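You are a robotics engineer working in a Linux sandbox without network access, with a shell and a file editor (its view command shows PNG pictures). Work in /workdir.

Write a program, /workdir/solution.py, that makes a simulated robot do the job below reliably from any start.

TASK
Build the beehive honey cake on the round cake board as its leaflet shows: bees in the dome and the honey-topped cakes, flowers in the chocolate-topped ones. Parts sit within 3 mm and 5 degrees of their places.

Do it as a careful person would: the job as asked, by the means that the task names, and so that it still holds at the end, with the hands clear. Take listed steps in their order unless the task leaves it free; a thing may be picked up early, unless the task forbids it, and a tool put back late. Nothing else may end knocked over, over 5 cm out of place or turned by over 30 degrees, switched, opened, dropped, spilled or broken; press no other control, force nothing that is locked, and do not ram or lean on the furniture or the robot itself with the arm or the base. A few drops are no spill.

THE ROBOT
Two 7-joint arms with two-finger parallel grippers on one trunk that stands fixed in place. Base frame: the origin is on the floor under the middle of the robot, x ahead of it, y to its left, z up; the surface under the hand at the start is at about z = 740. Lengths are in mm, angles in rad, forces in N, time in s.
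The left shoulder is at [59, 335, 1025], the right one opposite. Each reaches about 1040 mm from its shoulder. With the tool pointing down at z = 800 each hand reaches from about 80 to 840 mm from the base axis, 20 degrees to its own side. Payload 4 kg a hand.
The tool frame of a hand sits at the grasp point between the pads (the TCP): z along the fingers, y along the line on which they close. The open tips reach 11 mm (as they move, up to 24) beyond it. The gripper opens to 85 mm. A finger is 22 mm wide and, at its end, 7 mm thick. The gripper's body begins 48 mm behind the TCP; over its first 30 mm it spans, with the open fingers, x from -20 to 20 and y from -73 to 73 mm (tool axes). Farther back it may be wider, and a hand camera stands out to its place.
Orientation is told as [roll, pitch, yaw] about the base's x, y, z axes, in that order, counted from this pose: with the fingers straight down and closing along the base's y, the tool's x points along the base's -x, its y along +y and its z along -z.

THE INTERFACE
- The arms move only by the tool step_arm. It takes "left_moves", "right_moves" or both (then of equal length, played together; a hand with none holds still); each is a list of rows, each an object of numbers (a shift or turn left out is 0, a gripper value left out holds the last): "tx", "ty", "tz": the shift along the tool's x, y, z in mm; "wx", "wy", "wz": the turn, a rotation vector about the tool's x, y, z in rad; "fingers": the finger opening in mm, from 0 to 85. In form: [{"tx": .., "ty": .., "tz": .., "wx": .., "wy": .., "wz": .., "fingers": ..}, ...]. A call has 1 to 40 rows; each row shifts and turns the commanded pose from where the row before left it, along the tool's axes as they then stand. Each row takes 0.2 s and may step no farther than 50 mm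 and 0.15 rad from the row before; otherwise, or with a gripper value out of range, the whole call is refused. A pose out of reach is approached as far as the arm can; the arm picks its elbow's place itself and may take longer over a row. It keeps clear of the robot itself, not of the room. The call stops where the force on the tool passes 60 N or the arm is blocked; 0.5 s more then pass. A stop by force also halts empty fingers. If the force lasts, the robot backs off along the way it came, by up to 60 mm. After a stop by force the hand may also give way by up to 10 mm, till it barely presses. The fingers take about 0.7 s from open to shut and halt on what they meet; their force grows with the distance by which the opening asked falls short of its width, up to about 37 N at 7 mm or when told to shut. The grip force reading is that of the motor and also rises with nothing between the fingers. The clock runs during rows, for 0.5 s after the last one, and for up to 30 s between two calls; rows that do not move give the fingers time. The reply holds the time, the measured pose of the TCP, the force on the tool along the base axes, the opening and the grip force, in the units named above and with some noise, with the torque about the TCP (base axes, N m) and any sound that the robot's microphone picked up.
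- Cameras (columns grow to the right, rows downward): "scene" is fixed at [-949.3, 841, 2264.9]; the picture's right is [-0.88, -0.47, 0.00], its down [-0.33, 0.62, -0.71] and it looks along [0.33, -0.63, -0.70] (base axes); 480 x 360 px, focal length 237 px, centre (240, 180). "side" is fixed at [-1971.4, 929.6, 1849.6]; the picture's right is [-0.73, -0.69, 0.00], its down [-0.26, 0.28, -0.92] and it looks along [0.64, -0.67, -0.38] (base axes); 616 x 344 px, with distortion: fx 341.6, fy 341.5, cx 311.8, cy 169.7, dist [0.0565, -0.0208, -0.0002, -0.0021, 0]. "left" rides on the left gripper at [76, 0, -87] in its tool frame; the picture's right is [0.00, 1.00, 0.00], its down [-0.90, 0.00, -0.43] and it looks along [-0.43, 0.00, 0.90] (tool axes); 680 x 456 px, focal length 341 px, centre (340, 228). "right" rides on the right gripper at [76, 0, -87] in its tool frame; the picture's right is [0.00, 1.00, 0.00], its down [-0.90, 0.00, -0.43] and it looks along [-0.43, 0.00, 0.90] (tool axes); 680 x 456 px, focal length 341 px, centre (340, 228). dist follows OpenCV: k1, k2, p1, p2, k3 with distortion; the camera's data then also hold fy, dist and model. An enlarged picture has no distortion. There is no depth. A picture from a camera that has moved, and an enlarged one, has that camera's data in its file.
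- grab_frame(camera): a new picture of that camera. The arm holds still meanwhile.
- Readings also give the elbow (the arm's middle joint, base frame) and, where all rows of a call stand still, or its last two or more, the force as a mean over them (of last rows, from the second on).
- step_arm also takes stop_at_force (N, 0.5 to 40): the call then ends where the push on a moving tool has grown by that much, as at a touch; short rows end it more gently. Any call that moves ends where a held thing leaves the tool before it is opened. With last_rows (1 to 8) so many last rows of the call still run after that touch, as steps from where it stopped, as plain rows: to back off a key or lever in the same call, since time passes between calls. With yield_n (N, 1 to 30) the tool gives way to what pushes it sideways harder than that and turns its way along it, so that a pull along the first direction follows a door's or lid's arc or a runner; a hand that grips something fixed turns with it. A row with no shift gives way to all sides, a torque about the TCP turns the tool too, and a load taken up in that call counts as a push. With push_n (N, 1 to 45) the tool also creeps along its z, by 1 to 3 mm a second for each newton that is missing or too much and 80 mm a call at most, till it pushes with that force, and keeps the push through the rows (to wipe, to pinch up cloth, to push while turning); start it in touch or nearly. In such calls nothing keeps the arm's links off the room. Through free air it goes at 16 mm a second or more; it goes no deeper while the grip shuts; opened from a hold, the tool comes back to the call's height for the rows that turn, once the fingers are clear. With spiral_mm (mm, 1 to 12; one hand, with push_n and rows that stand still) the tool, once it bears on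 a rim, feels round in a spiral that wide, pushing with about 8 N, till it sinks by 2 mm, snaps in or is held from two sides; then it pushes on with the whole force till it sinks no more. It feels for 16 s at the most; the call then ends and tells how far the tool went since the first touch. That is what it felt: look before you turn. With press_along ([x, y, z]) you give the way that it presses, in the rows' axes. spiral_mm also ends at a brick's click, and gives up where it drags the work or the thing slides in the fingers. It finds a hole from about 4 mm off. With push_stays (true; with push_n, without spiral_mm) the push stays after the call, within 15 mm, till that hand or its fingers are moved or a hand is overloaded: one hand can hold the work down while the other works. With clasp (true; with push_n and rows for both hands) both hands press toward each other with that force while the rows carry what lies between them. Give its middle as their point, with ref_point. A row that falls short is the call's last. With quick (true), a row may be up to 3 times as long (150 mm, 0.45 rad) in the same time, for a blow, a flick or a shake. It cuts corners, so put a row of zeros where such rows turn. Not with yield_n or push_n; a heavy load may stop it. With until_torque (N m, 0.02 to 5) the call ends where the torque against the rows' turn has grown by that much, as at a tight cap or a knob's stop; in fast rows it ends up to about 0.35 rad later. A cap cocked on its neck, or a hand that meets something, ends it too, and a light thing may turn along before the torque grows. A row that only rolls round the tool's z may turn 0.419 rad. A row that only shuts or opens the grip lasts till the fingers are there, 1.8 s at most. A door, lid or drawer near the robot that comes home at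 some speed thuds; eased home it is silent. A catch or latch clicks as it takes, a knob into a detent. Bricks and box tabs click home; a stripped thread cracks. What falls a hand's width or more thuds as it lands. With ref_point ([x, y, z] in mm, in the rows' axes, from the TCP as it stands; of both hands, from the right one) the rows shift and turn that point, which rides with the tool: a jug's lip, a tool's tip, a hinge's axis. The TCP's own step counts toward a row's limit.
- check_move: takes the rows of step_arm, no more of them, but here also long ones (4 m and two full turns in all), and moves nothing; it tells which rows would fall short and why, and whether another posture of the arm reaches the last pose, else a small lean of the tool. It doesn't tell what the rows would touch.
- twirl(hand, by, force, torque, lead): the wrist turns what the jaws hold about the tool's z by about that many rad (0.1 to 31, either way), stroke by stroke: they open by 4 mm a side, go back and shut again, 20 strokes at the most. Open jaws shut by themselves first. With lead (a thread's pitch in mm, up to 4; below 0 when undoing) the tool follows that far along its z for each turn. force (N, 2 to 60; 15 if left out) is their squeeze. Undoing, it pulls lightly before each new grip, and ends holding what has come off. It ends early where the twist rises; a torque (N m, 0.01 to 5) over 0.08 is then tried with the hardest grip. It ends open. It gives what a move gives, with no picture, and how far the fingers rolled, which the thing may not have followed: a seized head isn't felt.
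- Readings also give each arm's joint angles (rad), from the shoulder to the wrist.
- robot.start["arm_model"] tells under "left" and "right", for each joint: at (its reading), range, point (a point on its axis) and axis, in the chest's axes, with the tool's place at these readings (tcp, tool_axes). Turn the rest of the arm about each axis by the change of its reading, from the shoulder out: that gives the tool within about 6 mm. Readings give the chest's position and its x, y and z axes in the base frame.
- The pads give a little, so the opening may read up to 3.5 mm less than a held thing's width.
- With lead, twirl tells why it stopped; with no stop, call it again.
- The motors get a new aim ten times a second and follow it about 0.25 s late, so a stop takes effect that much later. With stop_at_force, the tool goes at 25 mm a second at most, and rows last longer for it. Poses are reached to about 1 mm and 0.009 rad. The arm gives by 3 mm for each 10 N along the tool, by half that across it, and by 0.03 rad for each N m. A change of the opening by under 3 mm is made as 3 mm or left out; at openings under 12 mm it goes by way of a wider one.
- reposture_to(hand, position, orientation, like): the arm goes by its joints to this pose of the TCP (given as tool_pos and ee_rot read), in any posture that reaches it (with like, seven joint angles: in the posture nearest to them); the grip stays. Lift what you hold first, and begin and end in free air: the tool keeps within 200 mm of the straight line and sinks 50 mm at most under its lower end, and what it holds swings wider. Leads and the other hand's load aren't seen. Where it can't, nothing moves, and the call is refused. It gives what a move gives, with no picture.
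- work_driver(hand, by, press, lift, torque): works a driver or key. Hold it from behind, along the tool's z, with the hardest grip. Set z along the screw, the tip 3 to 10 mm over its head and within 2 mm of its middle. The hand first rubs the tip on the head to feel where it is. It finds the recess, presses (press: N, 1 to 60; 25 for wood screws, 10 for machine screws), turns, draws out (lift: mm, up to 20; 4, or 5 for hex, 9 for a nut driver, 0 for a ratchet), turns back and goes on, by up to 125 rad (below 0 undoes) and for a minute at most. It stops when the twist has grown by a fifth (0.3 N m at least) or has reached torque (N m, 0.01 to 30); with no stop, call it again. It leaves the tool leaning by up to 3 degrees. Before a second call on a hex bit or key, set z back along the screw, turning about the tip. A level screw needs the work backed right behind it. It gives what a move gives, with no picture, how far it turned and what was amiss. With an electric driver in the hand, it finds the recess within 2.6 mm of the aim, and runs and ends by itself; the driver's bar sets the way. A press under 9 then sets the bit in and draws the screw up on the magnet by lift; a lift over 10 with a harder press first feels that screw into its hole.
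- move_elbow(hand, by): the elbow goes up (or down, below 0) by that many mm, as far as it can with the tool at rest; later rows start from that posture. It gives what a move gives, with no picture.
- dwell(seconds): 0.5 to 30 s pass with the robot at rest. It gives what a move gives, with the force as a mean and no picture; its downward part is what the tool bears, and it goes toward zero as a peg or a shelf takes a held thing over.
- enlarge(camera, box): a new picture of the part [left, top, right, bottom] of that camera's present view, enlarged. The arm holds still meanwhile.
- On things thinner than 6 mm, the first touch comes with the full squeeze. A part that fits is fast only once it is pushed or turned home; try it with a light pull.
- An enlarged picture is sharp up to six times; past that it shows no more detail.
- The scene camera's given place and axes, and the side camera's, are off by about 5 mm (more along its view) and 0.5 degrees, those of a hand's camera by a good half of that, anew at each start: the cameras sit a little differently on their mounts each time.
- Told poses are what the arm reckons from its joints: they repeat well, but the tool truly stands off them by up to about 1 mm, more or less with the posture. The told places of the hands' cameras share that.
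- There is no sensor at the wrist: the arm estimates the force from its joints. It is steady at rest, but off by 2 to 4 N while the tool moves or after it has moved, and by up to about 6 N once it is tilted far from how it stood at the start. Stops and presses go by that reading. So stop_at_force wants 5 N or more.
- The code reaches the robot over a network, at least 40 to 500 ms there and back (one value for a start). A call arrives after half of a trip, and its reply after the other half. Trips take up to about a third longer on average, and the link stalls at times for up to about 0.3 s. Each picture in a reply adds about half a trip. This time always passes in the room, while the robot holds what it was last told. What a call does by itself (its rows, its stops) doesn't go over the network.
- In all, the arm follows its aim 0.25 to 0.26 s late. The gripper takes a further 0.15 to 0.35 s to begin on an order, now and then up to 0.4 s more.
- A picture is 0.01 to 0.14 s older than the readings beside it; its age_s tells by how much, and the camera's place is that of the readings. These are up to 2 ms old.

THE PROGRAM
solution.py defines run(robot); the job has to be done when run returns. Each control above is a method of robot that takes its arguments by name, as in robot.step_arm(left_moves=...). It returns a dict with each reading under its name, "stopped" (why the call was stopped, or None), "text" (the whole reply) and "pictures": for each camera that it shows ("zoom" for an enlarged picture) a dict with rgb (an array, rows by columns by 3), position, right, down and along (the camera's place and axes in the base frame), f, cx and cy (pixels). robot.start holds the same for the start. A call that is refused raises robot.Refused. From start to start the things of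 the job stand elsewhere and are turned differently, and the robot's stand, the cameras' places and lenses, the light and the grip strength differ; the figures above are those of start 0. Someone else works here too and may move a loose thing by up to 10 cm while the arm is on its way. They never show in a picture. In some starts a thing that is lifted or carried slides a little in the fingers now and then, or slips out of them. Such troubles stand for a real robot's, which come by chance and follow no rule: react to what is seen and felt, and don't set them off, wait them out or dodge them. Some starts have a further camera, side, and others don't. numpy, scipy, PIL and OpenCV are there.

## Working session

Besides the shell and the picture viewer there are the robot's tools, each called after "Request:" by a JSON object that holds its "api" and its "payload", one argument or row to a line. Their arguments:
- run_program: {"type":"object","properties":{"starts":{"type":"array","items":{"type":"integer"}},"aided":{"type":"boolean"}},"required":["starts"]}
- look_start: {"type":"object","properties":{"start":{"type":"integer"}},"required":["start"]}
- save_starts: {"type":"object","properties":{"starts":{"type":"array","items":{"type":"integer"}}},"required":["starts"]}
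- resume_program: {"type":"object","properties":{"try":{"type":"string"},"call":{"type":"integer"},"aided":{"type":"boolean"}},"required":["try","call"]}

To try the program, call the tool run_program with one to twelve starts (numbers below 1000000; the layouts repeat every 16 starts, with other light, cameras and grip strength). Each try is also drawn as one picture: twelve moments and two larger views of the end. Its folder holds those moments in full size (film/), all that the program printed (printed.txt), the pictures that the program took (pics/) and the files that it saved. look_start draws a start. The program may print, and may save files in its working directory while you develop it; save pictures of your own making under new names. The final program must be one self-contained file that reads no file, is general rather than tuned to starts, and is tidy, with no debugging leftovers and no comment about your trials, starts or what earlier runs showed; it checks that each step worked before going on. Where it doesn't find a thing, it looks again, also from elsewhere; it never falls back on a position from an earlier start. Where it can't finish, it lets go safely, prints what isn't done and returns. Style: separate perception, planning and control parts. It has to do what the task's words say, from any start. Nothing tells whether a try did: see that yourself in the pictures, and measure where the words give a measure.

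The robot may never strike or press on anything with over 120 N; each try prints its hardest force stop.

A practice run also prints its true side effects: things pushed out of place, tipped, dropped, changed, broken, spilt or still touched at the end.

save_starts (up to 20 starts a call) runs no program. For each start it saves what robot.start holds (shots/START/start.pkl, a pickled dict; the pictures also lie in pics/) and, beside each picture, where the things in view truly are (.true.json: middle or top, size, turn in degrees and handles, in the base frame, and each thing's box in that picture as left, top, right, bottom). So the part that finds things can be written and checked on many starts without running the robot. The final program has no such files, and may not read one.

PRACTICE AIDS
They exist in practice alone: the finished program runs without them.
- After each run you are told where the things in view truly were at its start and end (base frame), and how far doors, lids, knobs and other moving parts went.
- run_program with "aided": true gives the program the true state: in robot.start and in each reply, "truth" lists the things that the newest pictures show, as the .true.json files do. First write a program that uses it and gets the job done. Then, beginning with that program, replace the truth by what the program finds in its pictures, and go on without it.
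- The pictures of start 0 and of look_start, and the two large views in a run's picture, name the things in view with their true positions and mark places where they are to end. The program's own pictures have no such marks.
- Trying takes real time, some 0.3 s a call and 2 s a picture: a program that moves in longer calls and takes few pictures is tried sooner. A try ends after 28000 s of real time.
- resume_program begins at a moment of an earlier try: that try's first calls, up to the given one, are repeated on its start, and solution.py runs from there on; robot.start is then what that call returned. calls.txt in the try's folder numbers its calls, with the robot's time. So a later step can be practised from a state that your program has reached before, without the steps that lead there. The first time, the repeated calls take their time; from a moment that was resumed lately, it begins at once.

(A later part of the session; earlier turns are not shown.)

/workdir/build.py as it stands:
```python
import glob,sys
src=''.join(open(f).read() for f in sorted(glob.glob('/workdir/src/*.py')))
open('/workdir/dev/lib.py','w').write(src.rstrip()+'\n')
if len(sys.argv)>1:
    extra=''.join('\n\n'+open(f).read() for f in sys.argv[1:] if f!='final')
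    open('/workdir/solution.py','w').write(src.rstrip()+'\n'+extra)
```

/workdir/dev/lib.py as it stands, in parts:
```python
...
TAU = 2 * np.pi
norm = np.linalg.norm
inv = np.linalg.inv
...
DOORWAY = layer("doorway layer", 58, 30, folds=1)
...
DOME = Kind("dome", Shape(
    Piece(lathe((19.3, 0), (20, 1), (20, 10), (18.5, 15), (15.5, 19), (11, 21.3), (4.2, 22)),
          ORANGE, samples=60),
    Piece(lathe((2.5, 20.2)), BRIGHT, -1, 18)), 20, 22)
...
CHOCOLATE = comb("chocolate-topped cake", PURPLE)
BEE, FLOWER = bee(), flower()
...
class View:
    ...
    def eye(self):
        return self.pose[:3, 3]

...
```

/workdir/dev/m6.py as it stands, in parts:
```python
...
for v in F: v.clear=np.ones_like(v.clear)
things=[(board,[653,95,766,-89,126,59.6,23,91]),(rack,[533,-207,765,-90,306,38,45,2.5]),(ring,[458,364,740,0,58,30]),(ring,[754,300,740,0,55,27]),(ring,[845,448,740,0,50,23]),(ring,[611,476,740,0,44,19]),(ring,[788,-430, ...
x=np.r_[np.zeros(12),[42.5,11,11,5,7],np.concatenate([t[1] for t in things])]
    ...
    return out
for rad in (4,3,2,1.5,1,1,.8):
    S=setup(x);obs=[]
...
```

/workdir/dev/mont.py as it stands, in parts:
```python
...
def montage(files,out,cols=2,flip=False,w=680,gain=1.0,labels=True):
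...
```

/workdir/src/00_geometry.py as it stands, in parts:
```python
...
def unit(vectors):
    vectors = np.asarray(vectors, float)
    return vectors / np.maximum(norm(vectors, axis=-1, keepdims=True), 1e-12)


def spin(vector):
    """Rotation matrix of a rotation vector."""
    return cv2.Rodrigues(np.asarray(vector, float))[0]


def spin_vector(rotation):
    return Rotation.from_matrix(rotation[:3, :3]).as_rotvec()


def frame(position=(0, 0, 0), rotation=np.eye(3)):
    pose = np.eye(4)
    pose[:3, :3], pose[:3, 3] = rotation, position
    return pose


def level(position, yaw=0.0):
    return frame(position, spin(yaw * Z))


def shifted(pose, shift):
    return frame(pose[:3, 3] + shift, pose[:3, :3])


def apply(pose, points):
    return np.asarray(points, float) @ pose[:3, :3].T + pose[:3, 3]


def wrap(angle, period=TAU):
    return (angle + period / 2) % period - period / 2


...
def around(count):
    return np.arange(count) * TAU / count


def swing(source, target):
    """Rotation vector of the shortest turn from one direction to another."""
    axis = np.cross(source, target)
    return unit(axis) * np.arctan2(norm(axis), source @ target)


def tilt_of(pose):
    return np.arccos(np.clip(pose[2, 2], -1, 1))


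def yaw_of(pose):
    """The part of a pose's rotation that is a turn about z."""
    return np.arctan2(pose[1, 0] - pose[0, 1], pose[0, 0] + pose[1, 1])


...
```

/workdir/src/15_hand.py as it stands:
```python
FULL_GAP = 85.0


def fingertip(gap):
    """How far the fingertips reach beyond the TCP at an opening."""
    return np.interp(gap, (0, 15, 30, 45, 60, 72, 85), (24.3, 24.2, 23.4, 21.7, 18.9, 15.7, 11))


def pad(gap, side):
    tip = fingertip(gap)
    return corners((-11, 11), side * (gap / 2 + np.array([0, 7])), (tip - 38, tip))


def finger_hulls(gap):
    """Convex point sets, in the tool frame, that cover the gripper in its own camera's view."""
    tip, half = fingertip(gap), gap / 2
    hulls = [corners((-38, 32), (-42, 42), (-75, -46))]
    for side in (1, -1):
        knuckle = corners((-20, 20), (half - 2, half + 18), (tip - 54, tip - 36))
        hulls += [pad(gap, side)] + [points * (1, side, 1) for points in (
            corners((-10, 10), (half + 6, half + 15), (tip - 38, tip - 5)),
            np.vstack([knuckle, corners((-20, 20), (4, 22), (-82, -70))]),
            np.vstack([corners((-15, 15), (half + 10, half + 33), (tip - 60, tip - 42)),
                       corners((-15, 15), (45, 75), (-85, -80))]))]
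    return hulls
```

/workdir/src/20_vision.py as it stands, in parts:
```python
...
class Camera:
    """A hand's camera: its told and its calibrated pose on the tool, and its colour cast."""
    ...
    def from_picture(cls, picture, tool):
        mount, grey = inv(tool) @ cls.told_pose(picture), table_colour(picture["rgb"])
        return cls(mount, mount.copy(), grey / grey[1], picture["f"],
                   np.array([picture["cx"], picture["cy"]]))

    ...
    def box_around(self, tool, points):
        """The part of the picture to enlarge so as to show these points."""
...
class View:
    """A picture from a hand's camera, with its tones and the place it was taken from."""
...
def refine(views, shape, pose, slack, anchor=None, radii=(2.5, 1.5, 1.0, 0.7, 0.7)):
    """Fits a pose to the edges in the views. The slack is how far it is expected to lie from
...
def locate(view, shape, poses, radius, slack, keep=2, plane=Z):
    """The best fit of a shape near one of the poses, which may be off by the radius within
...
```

```bash
cd /workdir; sed -i 's/\[533,-207,765,-90,306/[547,-207,765,-90,306/; s/for rad in (4,3,2,1.5,1,1,.8)/for rad in (6,5,4,3,3,2,1.5,1,1,.8)/' dev/m6.py; time python3 -m dev.m6
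```

```text
6 [ 2.93  0.17 -2.79 -0.09  0.13 -0.67] [ 0.5   0.98  2.11  0.91  0.27 -0.02] [43.48 12.96 11.89  7.55  5.84]
5 [ 3.1   0.24 -3.05 -0.07  0.12 -0.7 ] [0.48 1.03 2.25 0.93 0.27 0.01] [43.41 12.94 11.84  7.04  5.9 ]
4 [ 3.13  0.24 -3.05 -0.07  0.11 -0.69] [0.51 1.04 2.27 0.93 0.25 0.01] [43.38 12.83 11.76  6.65  5.99]
3 [ 3.14  0.26 -3.05 -0.07  0.11 -0.68] [ 0.51  1.05  2.25  0.94  0.26 -0.01] [43.37 12.75 11.72  6.39  6.03]
3 [ 3.15  0.26 -3.05 -0.07  0.11 -0.68] [ 0.51  1.04  2.24  0.93  0.26 -0.02] [43.37 12.76 11.7   6.39  6.05]
2 [ 3.2   0.27 -3.03 -0.07  0.09 -0.68] [ 0.57  1.06  2.25  0.94  0.24 -0.02] [43.4  12.8  11.66  6.34  6.08]
1.5 [ 3.28  0.29 -2.92 -0.06  0.06 -0.67] [ 0.68  1.06  2.37  0.95  0.21 -0.04] [43.45 12.95 11.67  6.37  6.09]
1 [ 3.36  0.31 -2.79 -0.06  0.02 -0.66] [ 0.76  1.06  2.47  0.95  0.19 -0.05] [43.5  13.08 11.68  6.38  6.09]
1 [ 3.38  0.31 -2.76 -0.06  0.01 -0.65] [ 0.78  1.06  2.48  0.94  0.19 -0.05] [43.5  13.11 11.66  6.36  6.11]
0.8 [ 3.43  0.31 -2.7  -0.06 -0.01 -0.65] [ 0.83  1.05  2.51  0.94  0.18 -0.06] [43.52 13.18 11.65  6.36  6.13]
board [652.82  94.22 765.38 -88.52 126.6   59.67  23.06  91.  ]
rack [ 546.42 -206.88  762.84  -89.81  310.84   38.55   45.08    2.29]
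ring [458.1  362.8  739.83   6.1   57.8   29.78]
ring [753.62 299.12 739.66  -7.37  55.07  26.61]
ring [844.6  447.26 741.15   4.17  49.41  22.71]
ring [610.57 474.79 739.22   0.35  43.71  18.82]
ring [ 789.65 -432.67  740.11   -4.57   36.6    13.85]
pad 0.05 pad 0.13 pad 0.11 pad 0.07 pad 0.08 pad 0.09 pad 0.11 pad 0.11 pad 0.09 pad 0.09 pad 0.12 board:bl0 0.43 board:bl1 0.30 board:bl2 0.20 board:bl3 0.28 board:bl4 0.21 board:bl5 0.34 board:bl6 0.23 board:start 0.45 board:br0 0.36 board:br1 0.51 board:br2 0.51 board:br3 0.33 board:br4 0.65 board:br5 0.56 board:br6 0.39 board:start 0.51 rack:bl2 0.51 rack:bl4 0.50 rack:bl5 0.17 rack:start 0.14 rack:br0 0.15 rack:br1 0.57 rack:br2 0.54 rack:br4 0.42 rack:br5 0.38 rack:rack2 0.28 rack:start 0.26 ring:bl2 0.41 ring:r116 0.14 ring:door1 0.13 ring:start 0.25 ring:br2 0.54 ring:bl0 0.36 ring:bl1 0.11 ring:bl2 0.23 ring:bl4 0.18 ring:bl5 0.37 ring:r110 0.26 ring:br0 0.72 ring:br4 0.53 ring:br5 0.20 ring:r100 0.02 ring:r88 0.03 ring:start 0.41 ring:r740 0.02 ring:r741 0.29
real	0m32.328s
user	0m33.367s
sys	0m0.334s
```

View /workdir/view/a.png

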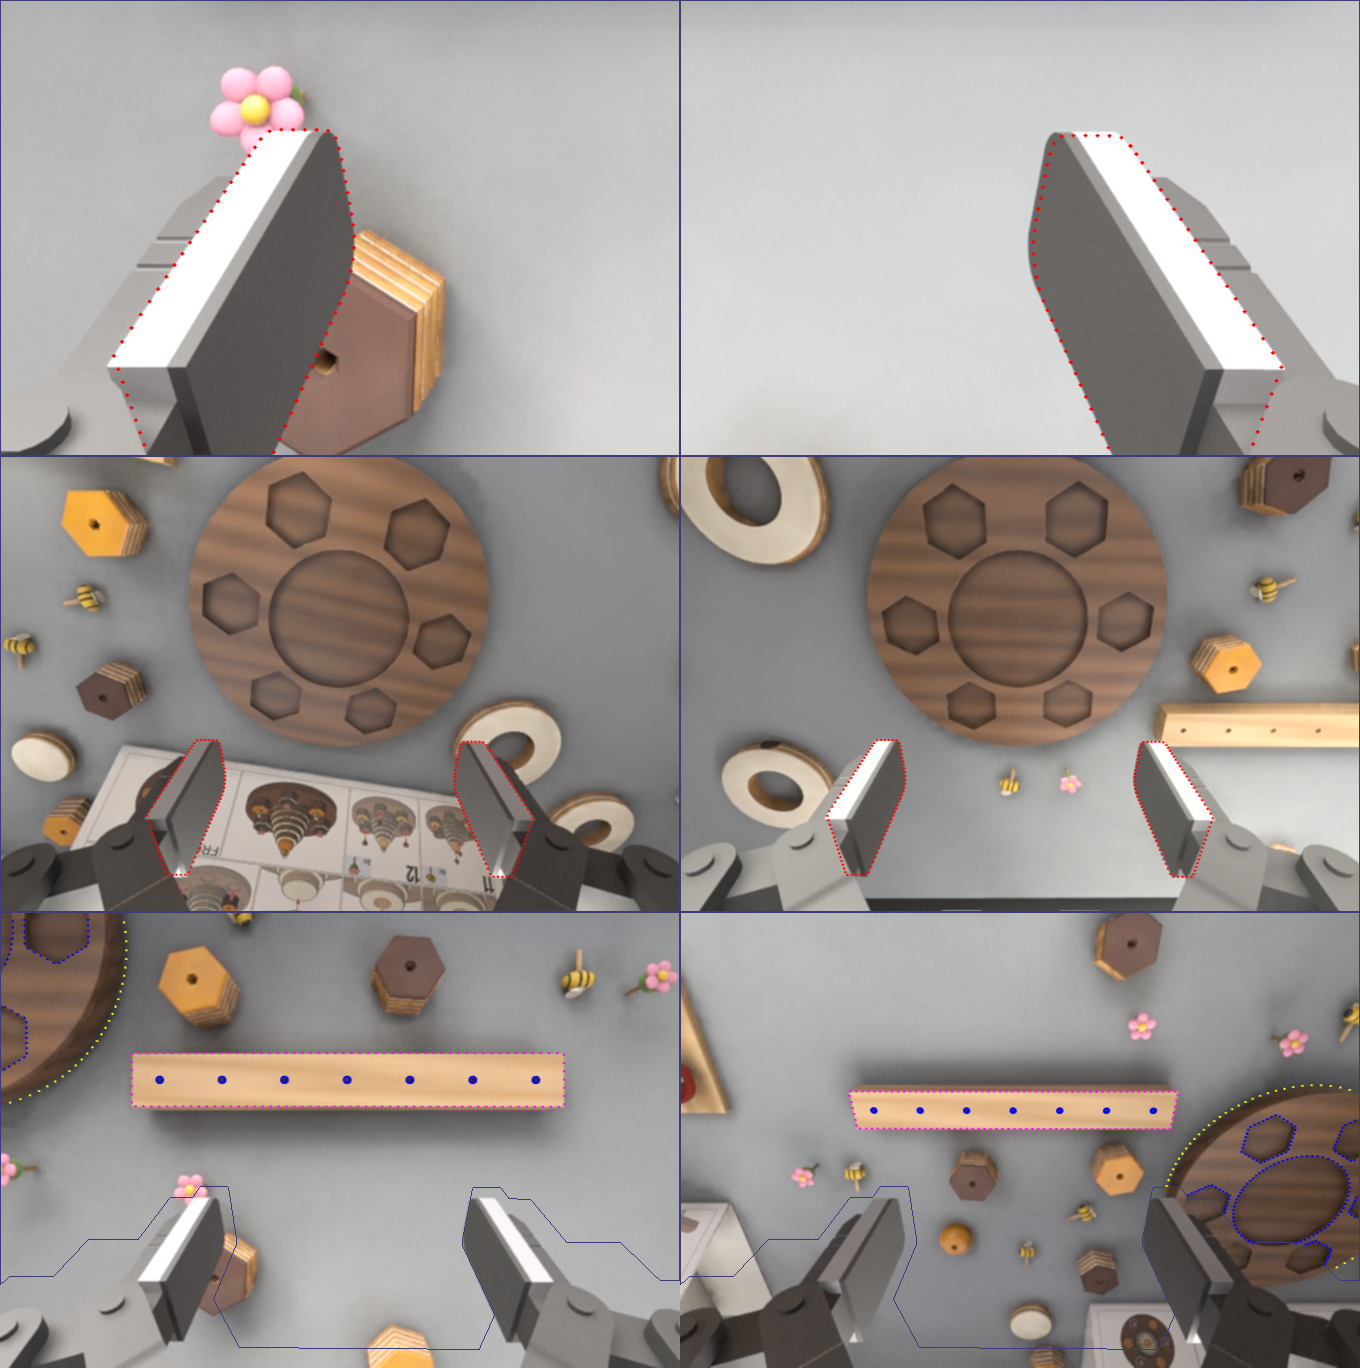

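```bash
cd /workdir; sed -i 's/hulls = \[corners((-38, 32), (-42, 42), (-75, -46))\]/hulls = [corners((-20, 20), (-42, 42), (-75, -50))]/' src/15_hand.py
cat > dev/arm0.py <<'E'
import pickle,time
np.set_printoptions(precision=2,suppress=True,linewidth=200)
DOWN=np.diag([-1.,1,-1])
def glide(start, end, turns=0, stride=45.0):
    lean = swing(start[:3, 2], end[:3, 2])
    twist = yaw_of((spin(lean) @ start[:3, :3]).T @ end[:3, :3]) + TAU * turns
    shift = end[:3, 3] - start[:3, 3]
    count = int(max(norm(shift) / stride, np.hypot(norm(lean), twist) / 0.14)) + 1
    return [frame(start[:3, 3] + s * shift, spin(s * lean) @ start[:3, :3] @ spin(s * twist * Z)) for s in np.arange(1, count + 1) / count]
def wroll(side,T):
    p,R=T[:3,3],T[:3,:3]
    sg=1 if side=='left' else -1
    S=np.array([59,335*sg,1025.]);W=p-309.5*R[:,2];d=np.linalg.norm(W-S);u=(W-S)/d
    a=(420.8**2-314.4**2+d*d)/(2*d);h=np.sqrt(max(420.8**2-a*a,0))
    up=unit(Z-u*u[2]);out=np.cross(up,u)*sg
    E=S+a*u+h*(np.cos(.3)*up+np.sin(.3)*out);g=R.T@unit(W-E)
    return -np.arctan2(g[1],g[0])
class XArm:
    def __init__(s,robot,side,cal):
        s.robot,s.side,s.r=robot,side,dict(robot.start);s.aim=s.pose
        s.cam=Camera.from_picture(robot.start['pictures'][side],s.pose);s.cam.mount=s.cam.told_mount@np.array(cal)
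    def get(s,k): return np.array(s.r[s.side+'_'+k])
    @property
    def pose(s): return frame(s.get('tool_pos'),Rotation.from_euler('xyz',s.get('ee_rot')).as_matrix()@DOWN)
    @property
    def gap(s): return float(s.get('finger_gap'))
    def play(s,rows,**k):
        s.r=s.robot.step_arm(**{s.side+'_moves':rows},**k)
        if s.r['stopped'] or 'commanded pose' in s.r['text'] or 'sound' in s.r['text']:
            print('!!',s.r['stopped'],[l for l in s.r['text'].split('\n') if not l.startswith(('left_','right_','chest'))])
            if s.r['stopped'] or 'commanded pose' in s.r['text']: s.aim=s.pose
    def follow(s,poses,gap=None,**k):
        for i in range(0,len(poses),40):
            rows=[]
            for p in poses[i:i+40]:
                d=inv(s.aim)@p;s.aim=p
                rows.append(dict(zip(('tx','ty','tz','wx','wy','wz'),map(float,np.r_[d[:3,3],spin_vector(d)]))))
            if gap is not None: rows[0]['fingers']=float(gap)
            s.play(rows,**k)
    def say(s,tag,goal=None):
        e='' if goal is None else 'err %s %s'%(s.pose[:3,3]-goal[:3,3],1000*spin_vector(s.pose@inv(goal)))
        print(tag,s.pose[:3,3],e,'F',s.get('wrist_force'),'gap',s.gap,s.get('grip_force'),'t',s.r['time'])
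    def travel(s,goal,gap=None):
        lean=swing(s.aim[:3,2],goal[:3,2]);tw=yaw_of((spin(lean)@s.aim[:3,:3]).T@goal[:3,:3])
        want=wroll(s.side,goal)-s.get('joint angles')[6]*(1 if s.side=='left' else -1)
        s.follow(glide(s.aim,goal,round((want-tw)/TAU)),gap);s.say('travel',goal)
    def nudge(s,goal,stride=15,gap=None,**k):
        s.follow(glide(s.aim,goal@inv(s.pose)@s.aim,stride=stride),gap,**k);s.say(' nudge',goal)
    def settle(s,goal,n=3):
        for _ in range(n):
            if norm(s.pose[:3,3]-goal[:3,3])<.3: break
            s.nudge(goal)
    def fingers(s,f):
        s.play([dict(fingers=float(f))]);s.say(' fingers %.1f'%f)
    def wait(s,n):
        s.play([{}]*n);s.say(' wait')
    def look(s,name,at=None,r=25):
        if at is None: rep=s.robot.grab_frame(camera=s.side);pic=rep['pictures'][s.side]
        else:
            rep=s.robot.enlarge(camera=s.side,box=s.cam.box_around(s.pose,np.array(at)+r*np.r_[np.eye(3),-np.eye(3)]));pic=rep['pictures']['zoom']
        s.truth=rep.get('truth')
        pickle.dump(dict(pic=pic,gap=s.gap,q=s.get('joint angles'),truth=s.truth),open(name+'.pkl','wb'))
        if at is not None and s.truth:
            T=s.truth['things'] if isinstance(s.truth,dict) else s.truth
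            print('  look',name,[(t['name'],t['centre'],t['yaw'],t['tilt']) for t in T if norm(np.array(t['centre'])-at)<r+5])
        return View(pic,s.cam,s.gap)
def fs(f): return '%s yaw %.1f tilt %.1f q %.2f seen %.2f'%(f.pose[:3,3],np.degrees(yaw_of(f.pose)),np.degrees(tilt_of(f.pose)),f.quality,f.seen)
def down(p,yaw): return frame(p,spin(yaw*Z)@DOWN)
REST=(5,5,1,.01,.01,.3)
E
python3 - <<'E'
import pickle,numpy as np
c=pickle.load(open('/workdir/dev/cal0b.pkl','rb'))
open('/workdir/dev/cal0b.py','w').write('CAL='+repr({h:c[h].round(7).tolist() for h in c})+'\n')
E
cat > dev/e1.py <<'E'
def run(robot):
    R=XArm(robot,'right',CAL['right']);L=XArm(robot,'left',CAL['left'])
    L.travel(down([458,364,900],1.57))
    # axis data
    H=np.array([614,-96,772.])
    for i,y in enumerate((0,-1.57,-3.14,-4.71)):
        R.travel(down(H+30*Z,y));R.look('ax%d'%i,H,32)
    for sg in(1,-1): R.look('padR%d'%sg,apply(R.pose,[0,45*sg,-6]),24)
    for i,y in enumerate((-4.71,-3.14,-1.57,0)):
        R.travel(down(H+130*Z,y));R.look('ay%d'%i,H,32)
    # bee from above
    B=np.array([639,-383,747.]);yaw=np.radians(-91+90)
    R.travel(down(B+70*Z,yaw),40)
    v=R.look('b0',B,28)
    f=locate(v,BEE.shape,[level(B,a)@frame(rotation=spin(s*TAU/4*X)) for a in around(24) for s in(1,-1)],12,(5,5,1,.1,.1,.3),3);print(fs(f),f.pose)
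    bx=f.pose[:3,0];yaw=wrap(np.arctan2(bx[1],bx[0])+TAU/4,TAU/2);c=f.pose[:3,3].copy();c[2]=740+1.8+fingertip(23)
    G=down(c,yaw);R.nudge(shifted(G,8*Z));R.settle(G);R.look('b1',f.pose[:3,3],25)
    R.fingers(21);R.look('b2',f.pose[:3,3],25)
    R.nudge(shifted(G,45*Z));at=f.pose[:3,3]+45*Z;R.look('b3',at,25)
    R.wait(40);R.wait(40);R.look('b4',at,25)
    R.nudge(G);R.fingers(35);R.look('b5',f.pose[:3,3],25)
    for g in (23.6,22.8,22.2):
        R.fingers(30);R.fingers(g);R.nudge(shifted(G,22*Z));R.look('b6_%d'%(g*10),f.pose[:3,3]+15*Z,30);R.nudge(G)
    R.fingers(35);R.nudge(shifted(G,70*Z))
    # flower
    F=np.array([617,-425,767.]);R.travel(down(F+65*Z,-1.57),40);v=R.look('f0',F-8*Z,25)
    f=locate(v,FLOWER.shape,[level(F,a) for a in around(30)[:6]],8,(5,5,1,.03,.03,.3));print(fs(f))
    yaw=-1.57+wrap(yaw_of(f.pose)+1.57,TAU/10);c=f.pose[:3,3].copy();c[2]=767-6+fingertip(22)
    G=down(c,yaw);R.nudge(shifted(G,14*Z));R.settle(G);R.look('f1',F-6*Z,22);R.fingers(20);R.look('f2',F-6*Z,22)
    hold=inv(R.pose)@f.pose;R.nudge(shifted(G,70*Z))
    K=np.array([623,-249,740.]);T=level(K+(32+27+35)*Z,yaw_of(f.pose))@inv(hold);R.travel(T);v=R.look('f3',K+55*Z,48)
    k=locate(v,CHOCOLATE.shape,[level(K,np.radians(-124))],5,REST);print('choc',fs(k))
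    h=refine([v],FLOWER.shape,v.tool@hold,(1,1,1,.1,.1,.2));print('held',fs(h),inv(v.tool)@h.pose-hold);hold=inv(v.tool)@h.pose
    for z in (8,3,3,-1,-4,-8,-11,-13):
        R.nudge(level(np.r_[k.pose[:2,3],772+27+z],yaw_of(h.pose))@inv(hold))
        if z in(3,-13): R.look('f4_%d'%z,K+42*Z,28)
    R.fingers(32);R.look('f5',K+42*Z,28);R.nudge(shifted(R.pose,70*Z));R.look('f6',K+42*Z,28)
    # dome
    D=np.array([718,-277,740.]);R.travel(down(D+95*Z,-3.14),56);v=R.look('d0',D+12*Z,28)
    f=locate(v,DOME.shape,[level(D)],6,REST);print(fs(f));G=down(np.r_[f.pose[:2,3],742.5+fingertip(37)],-3.14)
    R.nudge(shifted(G,20*Z));R.settle(G,2)
    for g in (42,39,36): R.fingers(g)
    R.nudge(shifted(G,50*Z));R.look('d1',D+62*Z,28);R.wait(40);R.look('d2',D+62*Z,28);R.nudge(shifted(G,.7*Z));R.fingers(50);R.nudge(shifted(G,70*Z));R.look('d3',D+12*Z,28)
    # ring by wall
    Q=np.array([458,364,740.]);G=down(Q+[-44,0,6.5+fingertip(25)],1.57)
    L.travel(shifted(G,60*Z),44);L.look('r0',Q+16*Z,62);L.nudge(shifted(G,15*Z));L.settle(G,2)
    for g in (31,28,25): L.fingers(g)
    L.nudge(shifted(G,30*Z));v=L.look('r1',Q+46*Z,62);print(fs(locate(v,DOORWAY.shape,[level(Q+30*Z)],8,(3,3,3,.2,.2,.01))))
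    L.wait(40);v=L.look('r2',Q+46*Z,62);print(fs(locate(v,DOORWAY.shape,[level(Q+30*Z)],8,(3,3,3,.2,.2,.01))))
    L.nudge(G);L.fingers(32);L.fingers(23.5)
    L.nudge(shifted(G,30*Z));v=L.look('r3',Q+46*Z,62);print(fs(locate(v,DOORWAY.shape,[level(Q+30*Z)],8,(3,3,3,.2,.2,.01))))
    L.wait(40);v=L.look('r4',Q+46*Z,62);print(fs(locate(v,DOORWAY.shape,[level(Q+30*Z)],8,(3,3,3,.2,.2,.01))))
    L.nudge(G);L.fingers(40);L.nudge(shifted(G,70*Z))
    # ring from inside
    Q=np.array([611,476,740.]);G=down(Q+[0,0,2.5+fingertip(10)],3.14)
    L.travel(shifted(G,60*Z),4);L.look('i0',Q+16*Z,50);L.nudge(shifted(G,18*Z));L.settle(G,2)
    for g in np.arange(13,30,3):
        L.fingers(g)
        if abs(L.get('grip_force'))>2 or L.gap<g-1.5: break
    L.look('i1',Q+16*Z,50);L.nudge(shifted(G,25*Z));L.look('i2',Q+41*Z,50);L.nudge(G);L.fingers(4);L.nudge(shifted(G,70*Z))
E
python3 build.py dev/cal0b.py dev/arm0.py dev/e1.py; python3 -c "import solution"
```

```text
(no output)
```

Request:
{"api": "run_program", "payload": {
  "starts": [0],
  "aided": true
}}

```text
start 0: the program ran to its end; ended at 234 s after 135 calls; force stops 0; side effects: none; picture: runs/007_start0/film.png
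truly, at the start (base frame, mm): round cake board middle [653.0, 95.0, 753.0], turned -89.0 degrees; doorway cake layer middle [458.0, 364.0, 748.0], turned 85.0 degrees; widest plain cake layer middle [754.0, 300.0, 748.0], turned -91.0 degrees; wide cake layer middle [845.0, 448.0, 748.0], turned 9.0 degrees; medium cake layer middle [611.0, 476.0, 748.0], turned 119.0 degrees; solid cake layer middle [865.0, -184.0, 748.0], turned -74.0 degrees; glazed cake dome middle [718.0, -277.0, 751.0], turned -153.0 degrees; honey-topped comb cake middle [614.0, -96.0, 756.0], turned 132.0 degrees; chocolate-topped comb cake middle [762.0, -102.0, 756.0], turned 165.0 degrees; honey-topped comb cake middle [949.0, -159.0, 756.0], turned 13.0 degrees; chocolate-topped comb cake middle [405.0, -113.0, 756.0], turned 88.0 degrees; honey-topped comb cake middle [335.0, -245.0, 756.0], turned -17.0 degrees; chocolate-topped comb cake middle [623.0, -249.0, 756.0], turned -124.0 degrees; sugar bee middle [682.0, -129.0, 747.0], turned -154.0 degrees; sugar flower middle [617.0, -425.0, 756.0], turned -166.0 degrees; sugar bee middle [632.0, -383.0, 747.0], turned -91.0 degrees
truly, at the end (base frame, mm): round cake board middle [653.0, 95.0, 753.0], turned -89.0 degrees; doorway cake layer middle [534.0, 360.0, 748.0], turned 85.0 degrees; widest plain cake layer middle [754.0, 300.0, 748.0], turned -91.0 degrees; wide cake layer middle [845.0, 448.0, 748.0], turned 9.0 degrees; medium cake layer middle [610.0, 475.0, 748.0], turned 117.0 degrees; narrow cake layer middle [788.0, -430.0, 748.0], turned 140.0 degrees; solid cake layer middle [865.0, -184.0, 748.0], turned -74.0 degrees; glazed cake dome middle [718.0, -280.0, 751.0], turned -154.0 degrees; honey-topped comb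 cake middle [614.0, -96.0, 756.0], turned 132.0 degrees; chocolate-topped comb cake middle [762.0, -102.0, 756.0], turned 165.0 degrees; honey-topped comb cake middle [949.0, -159.0, 756.0], turned 13.0 degrees; chocolate-topped comb cake middle [405.0, -113.0, 756.0], turned 88.0 degrees; honey-topped comb cake middle [335.0, -245.0, 756.0], turned -17.0 degrees; chocolate-topped comb cake middle [623.0, -249.0, 756.0], turned -124.0 degrees; sugar bee middle [682.0, -129.0, 747.0], turned -154.0 degrees; sugar flower middle [635.0, -422.0, 746.0], turned 74.0 degrees
tilt 0.9 q 0.02 seen 0.57
 wait [414.2 363.9 800.3]  F [-5.2  2.3 -1.8] gap 25.3 0.1 t 184.6
  look r2 []
[455.61 373.24 769.94] yaw 0.0 tilt 2.0 q 0.01 seen 0.56
 nudge [413.9 363.8 770.4] err [-0.1  -0.2   0.23] [ 2. -2. -1.] F [-3.1  3.   0.3] gap 25.3 0.0 t 186.8
 fingers 32.0 [413.9 363.8 770.6]  F [-3.2  2.8  0.1] gap 32.0 0.0 t 188.3
 fingers 23.5 [413.9 363.8 770.6]  F [-3.3  2.9  0.5] gap 23.2 0.1 t 190.1
 nudge [414.3 364.4 800.4] err [0.3  0.4  0.23] [ 0.  3. -1.] F [-4.4  3.5 -0.6] gap 23.2 0.1 t 191.4
  look r3 []
[457.48 373.64 770.14] yaw -0.0 tilt 1.3 q 0.02 seen 0.55
 wait [414.6 364.3 800.1]  F [-3.8  3.7 -0.3] gap 23.2 0.0 t 201.1
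  look r4 []
[457.15 373.62 769.91] yaw 0.0 tilt 1.7 q 0.01 seen 0.55
 nudge [413.3 364.3 769.4] err [-0.7   0.3  -0.77] [-2.  3. -1.] F [-2.2  4.3  0.4] gap 23.2 0.0 t 203.2
 fingers 40.0 [413.3 364.4 769.9]  F [-2.   4.3  0. ] gap 40.0 0.0 t 205.1
 nudge [414.3 363.4 840.7] err [ 0.3  -0.6   0.53] [ 0. -2.  6.] F [-3.2  3.5 -1.3] gap 40.0 0.0 t 207.0
travel [611.3 475.9 826.1] err [ 0.3  -0.1  -0.63] [-2. -2.  2.] F [-2.2  2.8 -1.3] gap 4.0 0.0 t 210.4
  look i0 [('medium cake layer', [611.0, 476.0, 748.0], 119.0, 0)]
 nudge [610.6 475.6 785.6] err [-0.4  -0.4   0.87] [-1.01 -3.   -2.  ] F [-2.6  1.3 -1.2] gap 4.0 0.0 t 212.6
 nudge [610.3 476.8 766.5] err [-0.7   0.8  -0.23] [ 2.02  8.99 -2.01] F [-2.4  2.2 -0.3] gap 4.0 0.0 t 214.0
 nudge [612.1 475.7 767.5] err [ 1.1  -0.3   0.77] [-2.01 -2.99 -2.  ] F [-1.7  2.2 -0.4] gap 4.0 0.1 t 215.2
 fingers 13.0 [611.6 475.9 767.1]  F [-1.7  2.8 -1.6] gap 12.8 0.1 t 216.9
 fingers 16.0 [611.5 475.7 767.5]  F [-1.4  2.4 -1.5] gap 16.0 0.0 t 218.5
 fingers 19.0 [611.4 475.7 767.5]  F [-1.2  2.3 -1.7] gap 19.2 0.2 t 220.2
 fingers 22.0 [611.4 475.7 767.5]  F [-2.3  2.6 -1.7] gap 21.1 0.0 t 221.8
 fingers 25.0 [611.4 475.7 767.4]  F [-2.4  2.8 -2. ] gap 25.9 0.0 t 223.6
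 fingers 28.0 [611.4 475.8 767.4]  F [-2.7  2.6 -1.7] gap 28.5 0.0 t 225.4
  look i1 [('medium cake layer', [611.0, 476.0, 748.0], 118.0, 0)]
 nudge [611.7 476.  792.5] err [0.7  0.   0.77] [-0.   -5.    2.19] F [-1.8  1.  -3.7] gap 28.5 0.0 t 227.3
  look i2 [('medium cake layer', [611.0, 476.0, 773.0], 118.0, 0)]
 nudge [610.8 475.7 766.7] err [-0.2  -0.3  -0.03] [-0.   -3.    2.19] F [-0.4  1.1  1.8] gap 28.5 0.0 t 229.4
 fingers 4.0 [610.5 475.6 765.3]  F [-2.8  1.3 -1.1] gap 3.2 0.1 t 231.5
 nudge [611.3 475.9 837.6] err [ 0.3  -0.1   0.87] [ 3.01  1.99 -4.  ] F [-3.3  2.2  0.1] gap 3.2 0.0 t 233.5
```

```bash
cd /workdir; head -128 runs/007_start0/printed.txt | sed 's/  */ /g' | cut -c1-150
```

```text
travel [458.1 364.2 899.9] err [ 0.1 0.2 -0.1] [-3. 4. 2.99] F [-1.3 2.2 -1.1] gap 85.1 0.0 t 3.2
travel [613.2 -96.9 803.1] err [-0.8 -0.9 1.1] [ 2. -2. -2.] F [ 0.9 0.4 -0.1] gap 85.1 0.1 t 6.1
 look ax0 [('honey-topped comb cake', [614.0, -96.0, 756.0], 132.0, 0)]
travel [613.3 -96.1 801.7] err [-0.7 -0.1 -0.3] [-0. 2. 1.] F [0.8 1.1 1.3] gap 85.1 0.1 t 10.9
 look ax1 [('honey-topped comb cake', [614.0, -96.0, 756.0], 132.0, 0)]
travel [613.4 -96.5 801.7] err [-0.6 -0.5 -0.3] [-2. 4. -1.18] F [0.7 0.6 0.8] gap 85.1 0.1 t 15.0
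 look ax2 [('honey-topped comb cake', [614.0, -96.0, 756.0], 132.0, 0)]
travel [613.8 -95.7 801.8] err [-0.2 0.3 -0.2] [ 4. 2. -4.18] F [0.7 0.7 1.8] gap 85.1 0.0 t 19.2
 look ax3 [('honey-topped comb cake', [614.0, -96.0, 756.0], 132.0, 0)]
 look padR1 []
 look padR-1 []
travel [613.6 -96.4 902.2] err [-0.4 -0.4 0.2] [ 4. 2.01 -2.18] F [0.4 0.5 0.5] gap 85.1 0.0 t 23.2
 look ay0 [('honey-topped comb cake', [614.0, -96.0, 756.0], 132.0, 0)]
travel [613.7 -96.4 902.1] err [-0.3 -0.4 0.1] [-2. -3. -0.] F [-0.6 0.7 0.6] gap 85.1 0.1 t 27.2
 look ay1 [('honey-topped comb cake', [614.0, -96.0, 756.0], 132.0, 0)]
travel [613.7 -96.4 901.8] err [-0.3 -0.4 -0.2] [-2. 2. 1.] F [-0.5 1.2 0.7] gap 85.1 0.1 t 31.3
 look ay2 [('honey-topped comb cake', [614.0, -96.0, 756.0], 132.0, 0)]
travel [613.1 -96.4 901.9] err [-0.9 -0.4 -0.1] [-2. 0. -4.] F [-1.4 -0.1 0.5] gap 85.1 0.0 t 35.4
 look ay3 [('honey-topped comb cake', [614.0, -96.0, 756.0], 132.0, 0)]
travel [ 639.7 -382.1 817.8] err [0.7 0.9 0.8] [ 0. 0. -0.55] F [ 0.3 -0.1 0.6] gap 40.3 0.1 t 39.2
 look b0 [('sugar bee', [632.0, -383.0, 747.0], -91.0, 90)]
[ 624.97 -383.52 745.96] yaw -88.2 tilt 89.2 q 0.95 seen 1.00 [[ -0. 0.01 -1. 624.97]
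 [ -1. 0.04 0. -383.52]
 [ 0.04 1. 0.01 745.96]
 [ 0. 0. 0. 1. ]]
 nudge [ 624.1 -385.2 772.7] err [-0.87 -1.68 -0.87] [ 0. 0. -4.65] F [1. 1.6 1.8] gap 40.3 0.1 t 42.9
 nudge [ 625.3 -382.8 767.8] err [0.33 0.72 2.23] [-2. 0. 4.35] F [-0.6 0.9 4.4] gap 40.3 0.3 t 44.1
 nudge [ 625.3 -382.9 767.5] err [0.33 0.62 1.93] [-5. -1.99 4.35] F [-1.1 0.9 7.3] gap 40.3 1.0 t 45.2
 nudge [ 625.8 -385. 767.2] err [ 0.83 -1.48 1.63] [-4.99 2.03 -4.64] F [-3.1 0.2 10.8] gap 40.8 1.8 t 46.4
 look b1 [('sugar bee', [632.0, -383.0, 747.0], -91.0, 90)]
 fingers 21.0 [ 625.6 -384.6 764.3] F [ 0.7 -0.3 4.2] gap 22.7 4.5 t 48.8
 look b2 [('sugar bee', [632.0, -385.0, 747.0], -91.0, 90)]
 nudge [ 624.3 -383. 808.8] err [-0.67 0.52 -1.77] [2.02 9. 4.34] F [-0.8 1.6 0.7] gap 22.7 4.8 t 51.2
 look b3 [('sugar bee', [630.0, -383.0, 791.0], -90.0, 89)]
 wait [ 623.8 -383.2 808.1] F [-1.1 1.2 0.8] gap 22.7 4.4 t 60.8
 wait [ 623.8 -383.2 808.1] F [-1. 1.2 0.8] gap 22.7 4.3 t 69.7
 look b4 [('sugar bee', [630.0, -383.0, 791.0], -90.0, 89)]
 nudge [ 624.9 -383.8 764.9] err [-0.07 -0.28 -0.67] [-2.01 -1.99 -2.65] F [0.2 1. 1.4] gap 22.7 4.1 t 72.0
 fingers 35.0 [ 625.1 -384. 765.7] F [0. 0.9 1.5] gap 35.2 0.1 t 73.4
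 look b5 [('sugar bee', [631.0, -383.0, 747.0], -91.0, 90)]
 fingers 30.0 [ 625.1 -384. 765.6] F [0. 1. 1.5] gap 30.4 0.0 t 75.7
 fingers 23.6 [ 625.1 -384. 765.6] F [0.1 1. 1.4] gap 23.2 0.1 t 77.2
 nudge [ 624.5 -383.2 787.9] err [-0.47 0.32 0.33] [-2.02 -3.99 -2.65] F [-0.7 1.1 1.5] gap 23.2 0.1 t 78.5
 look b6_236 [('sugar bee', [631.0, -383.0, 747.0], -91.0, 90)]
 nudge [ 625.1 -383.7 765.1] err [ 0.13 -0.18 -0.47] [3. 3. 6.35] F [0. 1.3 1.4] gap 23.2 0.1 t 80.6
 fingers 30.0 [ 625.1 -383.6 765.5] F [-0.1 1.2 1.2] gap 30.4 0.0 t 82.1
 fingers 22.8 [ 625.1 -383.6 765.4] F [-0.1 1.2 1.2] gap 23.2 0.1 t 83.7
 nudge [ 625.8 -383.1 787.6] err [0.83 0.42 0.03] [ 4.02 3.98 -2.65] F [-0.8 0.9 0.6] gap 23.2 0.0 t 85.0
 look b6_228 [('sugar bee', [631.0, -383.0, 747.0], -92.0, 90)]
 nudge [ 624.4 -384.2 765.9] err [-0.57 -0.68 0.33] [-5. 0.03 -2.65] F [0.7 1.6 1.7] gap 23.2 0.1 t 87.0
 fingers 30.0 [ 624.6 -383.9 765.5] F [0.5 1.7 1.4] gap 30.4 0.1 t 88.6
 fingers 22.2 [ 624.7 -383.9 765.5] F [0.5 1.7 1.3] gap 22.7 1.2 t 90.1
 nudge [ 625.1 -383.3 787.6] err [0.13 0.22 0.03] [4. 2. 6.35] F [-0.3 1.3 0.8] gap 22.7 1.2 t 91.6
 look b6_222 [('sugar bee', [631.0, -383.0, 769.0], -90.0, 90)]
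 nudge [ 624.8 -383.6 765.5] err [-0.17 -0.08 -0.07] [-4.01 -1.97 -4.65] F [0.4 0.6 0.7] gap 22.7 1.2 t 93.6
 fingers 35.0 [ 624.7 -383.6 765.5] F [0.4 0.7 0.8] gap 34.7 0.0 t 95.2
 nudge [ 625.1 -383.5 835.9] err [0.13 0.02 0.33] [ 1. -0.01 -2.65] F [-0.3 0.6 0.3] gap 34.7 0.1 t 97.3
travel [ 617.2 -425.3 831.6] err [ 0.2 -0.3 -0.4] [ 2. -2. 1.] F [0.7 1.6 0.9] gap 39.7 0.0 t 100.7
 look f0 [('sugar flower', [635.0, -422.0, 746.0], 74.0, 72)]
[ 621.85 -415.33 766.93] yaw 15.3 tilt 0.2 q 0.15 seen 1.00
 nudge [ 622. -415.3 798.5] err [ 0.15 0.03 -0.33] [-1.68 7.08 5.06] F [0.3 0.3 2.2] gap 39.7 0.1 t 103.0
 nudge [ 621.5 -415.6 785.3] err [-0.35 -0.27 0.47] [-3.24 -4.85 -2.92] F [0.2 0.3 1.9] gap 39.7 0.1 t 104.1
 nudge [ 622.1 -414.8 784.8] err [ 0.25 0.53 -0.03] [ 2.9 -2.15 -3.93] F [-0.3 0.7 2.2] gap 39.7 0.0 t 105.4
 nudge [ 622.5 -415.4 785. ] err [ 0.65 -0.07 0.17] [0.14 3. 2.07] F [0.9 1.5 2. ] gap 39.7 0.1 t 106.6
 look f1 [('sugar flower', [635.0, -422.0, 746.0], 74.0, 72)]
 fingers 20.0 [ 622.4 -415.6 785.3] F [1.2 1.1 0.5] gap 19.5 0.1 t 109.0
 look f2 [('sugar flower', [635.0, -422.0, 746.0], 74.0, 72)]
 nudge [ 621.3 -415.1 854.2] err [-0.55 0.23 -0.63] [0.09 2. 2.07] F [-1.1 1.2 -0.3] gap 19.5 0.0 t 111.6
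travel [ 623.5 -250.1 851.8] err [ 0. -0.84 -0.57] [-2. 4.07 -2.01] F [ 0. -0.3 0.6] gap 19.5 0.1 t 113.3
 look f3 [('chocolate-topped comb cake', [623.0, -249.0, 756.0], -124.0, 0)]
choc [ 625.32 -250.76 736.95] yaw -123.8 tilt 0.3 q 0.92 seen 1.00
held [ 625.15 -251.16 833.28] yaw 14.5 tilt 5.4 q 0.04 seen 0.80 [[-0.02 0. 0.09 -0.39]
 [ 0. 0.01 0.02 -0.1 ]
 [ 0.04 0.08 0. -0.19]
 [ 0. 0. 0. 0. ]]
 nudge [ 626.2 -251.5 825.4] err [0.65 0.83 0.27] [ 0.71 -5.26 -1.78] F [-1. 1.1 1.4] gap 19.5 0.0 t 115.4
 nudge [ 624.7 -252.3 820.4] err [-0.85 0.03 0.27] [-3.9 3.9 7.05] F [0.4 1.9 0.9] gap 19.5 0.1 t 116.5
 look f4_3 [('chocolate-topped comb cake', [623.0, -249.0, 756.0], -124.0, 0)]
 nudge [ 626.2 -252.4 819.6] err [ 0.65 -0.07 -0.53] [ 7.92 -0.6 -1.31] F [0.3 1.4 1.4] gap 19.5 0.1 t 118.3
 look f4_3 [('chocolate-topped comb cake', [623.0, -249.0, 756.0], -124.0, 0)]
 nudge [ 625.4 -252.4 816.5] err [-0.15 -0.07 0.37] [-0.28 -5.22 0.23] F [-0.2 -0.1 1.3] gap 19.5 0.1 t 120.3
 nudge [ 625.2 -252.6 813.3] err [-0.35 -0.27 0.17] [-3.89 3.91 -0.95] F [-0.3 0.7 1. ] gap 19.5 0.1 t 121.5
 nudge [ 626.2 -251.7 809. ] err [ 0.65 0.63 -0.13] [-3.97 1.92 -1.13] F [0.2 1.5 0.9] gap 19.5 0.0 t 122.7
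 nudge [ 624.9 -252.2 805.5] err [-0.65 0.13 -0.63] [ 7.88 -1.59 -1.41] F [-0.7 0.4 0.9] gap 19.5 0.0 t 123.8
 nudge [ 626.3 -252.9 804.5] err [ 0.75 -0.57 0.37] [-5.93 3.01 -1.04] F [-1. 0.8 1.1] gap 19.5 0.1 t 125.0
 look f4_-13 [('chocolate-topped comb cake', [623.0, -249.0, 756.0], -124.0, 0)]
 fingers 32.0 [ 626.3 -252.8 804.8] F [-1.1 0.8 1. ] gap 31.7 0.0 t 127.2
 look f5 [('chocolate-topped comb cake', [623.0, -249.0, 756.0], -124.0, 0)]
 nudge [ 626.2 -252.6 874.6] err [-0.1 0.2 -0.2] [ 0. -0. 0.] F [-0.7 1.7 0. ] gap 31.7 0.0 t 129.9
 look f6 [('chocolate-topped comb cake', [623.0, -249.0, 756.0], -124.0, 0)]
travel [ 718.7 -277.1 833.8] err [ 0.7 -0.1 -1.2] [ 1.99 4. -0. ] F [0.2 0.8 2.3] gap 55.7 0.0 t 133.8
 look d0 [('glazed cake dome', [718.0, -277.0, 751.0], -153.0, 0)]
[ 719.13 -279.75 738.32] yaw 4.8 tilt 0.3 q 0.78 seen 1.00
 nudge [ 718.9 -279.6 786.1] err [-0.23 0.15 0.99] [-4.99 -4.02 3.99] F [-0.1 0.2 0.9] gap 55.7 0.0 t 136.4
 nudge [ 719.2 -279.8 764.1] err [ 0.07 -0.05 -1.01] [ 1. 2. -5.19] F [0.4 0.7 1. ] gap 55.7 0.0 t 137.8
 nudge [ 719.3 -279.8 766.1] err [ 0.17 -0.05 0.99] [2. 0.01 4. ] F [0.1 0.5 0.7] gap 55.7 0.0 t 139.0
 fingers 42.0 [ 719.3 -279.8 766. ] F [-0.1 0.8 0.7] gap 41.6 0.0 t 140.6
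 fingers 39.0 [ 719.3 -279.8 766.1] F [-0.1 0.8 0.8] gap 39.2 1.6 t 142.2
 fingers 36.0 [ 719.3 -279.8 766.5] F [-0.1 0.6 1.4] gap 36.0 3.1 t 143.8
 nudge [ 718.7 -279.8 814.8] err [-0.43 -0.05 -0.31] [2. 0.01 4. ] F [0. 0. 1.1] gap 36.0 2.2 t 145.6
 look d1 [('glazed cake dome', [717.0, -280.0, 800.0], -153.0, 0)]
 wait [ 718.6 -279.7 814.8] F [-0.2 0. 1.1] gap 36.0 2.3 t 155.2
 look d2 [('glazed cake dome', [717.0, -280.0, 799.0], -153.0, 0)]
 nudge [ 719.3 -279.4 766.2] err [0.17 0.35 0.39] [-5. -1.99 -5.19] F [0. 0.9 1.1] gap 36.0 2.8 t 157.7
 fingers 50.0 [ 719.3 -279.9 766.3] F [0.2 0.3 1.1] gap 49.6 0.1 t 159.3
 nudge [ 719.3 -279.9 835.5] err [ 0.17 -0.15 0.39] [ 2. -0. -5.19] F [-0.6 -0.2 0. ] gap 49.6 0.1 t 161.3
 look d3 [('glazed cake dome', [718.0, -280.0, 751.0], -154.0, 0)]
travel [414.2 363.4 830.6] err [ 0.2 -0.6 0.43] [-2. 2. -1.] F [-2.6 2.8 -1.1] gap 44.0 0.1 t 163.8
 look r0 [('doorway cake layer', [458.0, 364.0, 748.0], 85.0, 0)]
 nudge [413.7 364.5 784.4] err [-0.3 0.5 -0.77] [ 2. -2. -1.] F [-2.8 0.1 -0.1] gap 44.0 0.1 t 166.2
 nudge [413.6 364.3 769.5] err [-0.4 0.3 -0.67] [ 2. -2. 1.] F [-1.9 1.3 -0.8] gap 44.0 0.2 t 167.3
 nudge [414.3 363.5 771.1] err [ 0.3 -0.5 0.93] [-2. 5. 0.99] F [-2.5 3.1 -0.5] gap 44.0 0.1 t 168.6
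 fingers 31.0 [414.2 363.5 771. ] F [-2.5 2.8 -0.6] gap 31.2 0.2 t 170.2
 fingers 28.0 [414.2 363.5 771. ] F [-2.6 3. -0.4] gap 28.0 0.1 t 171.9
 fingers 25.0 [414.2 363.5 771. ] F [-2.5 2.9 -0.5] gap 25.3 0.1 t 173.6
 nudge [414.1 364. 800.7] err [0.1 0. 0.53] [ 2. -3. -1.] F [-5.2 2.1 -1.8] gap 25.3 0.0 t 175.0
 look r1 []
[456.14 373.67 770.05] yaw -0.0 tilt 0.9 q 0.02 seen 0.57
 wait [414.2 363.9 800.3] F [-5.2 2.3 -1.8] gap 25.3 0.1 t 184.6
 look r2 []
[455.61 373.24 769.94] yaw 0.0 tilt 2.0 q 0.01 seen 0.56
 nudge [413.9 363.8 770.4] err [-0.1 -0.2 0.23] [ 2. -2. -1.] F [-3.1 3. 0.3] gap 25.3 0.0 t 186.8
 fingers 32.0 [413.9 363.8 770.6] F [-3.2 2.8 0.1] gap 32.0 0.0 t 188.3
 fingers 23.5 [413.9 363.8 770.6] F [-3.3 2.9 0.5] gap 23.2 0.1 t 190.1
 nudge [414.3 364.4 800.4] err [0.3 0.4 0.23] [ 0. 3. -1.] F [-4.4 3.5 -0.6] gap 23.2 0.1 t 191.4
 look r3 []
[457.48 373.64 770.14] yaw -0.0 tilt 1.3 q 0.02 seen 0.55
 wait [414.6 364.3 800.1] F [-3.8 3.7 -0.3] gap 23.2 0.0 t 201.1
```

```bash
cd /workdir; cat > dev/show.py <<'E'
from dev.v import *
run=sys.argv[1];ims=[]
for n in sys.argv[3:]:
    im=np.ascontiguousarray(ld(n,run)['pic']['rgb'][...,::-1]);cv2.putText(im,n,(5,30),0,1,(0,255,0),2);ims.append(im)
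c=int(sys.argv[2]);montage(ims,'view/a.png',cols=c,w=1360//c)
E
python3 -m dev.show 007_start0 4 b0 b1 b2 b3 b4 b5 b6_236 b6_228 b6_222 f1 f2 f3 f4_3 f4_-13 f5 f6 d1 d2 r0 i2
```

```text
(no output)
```

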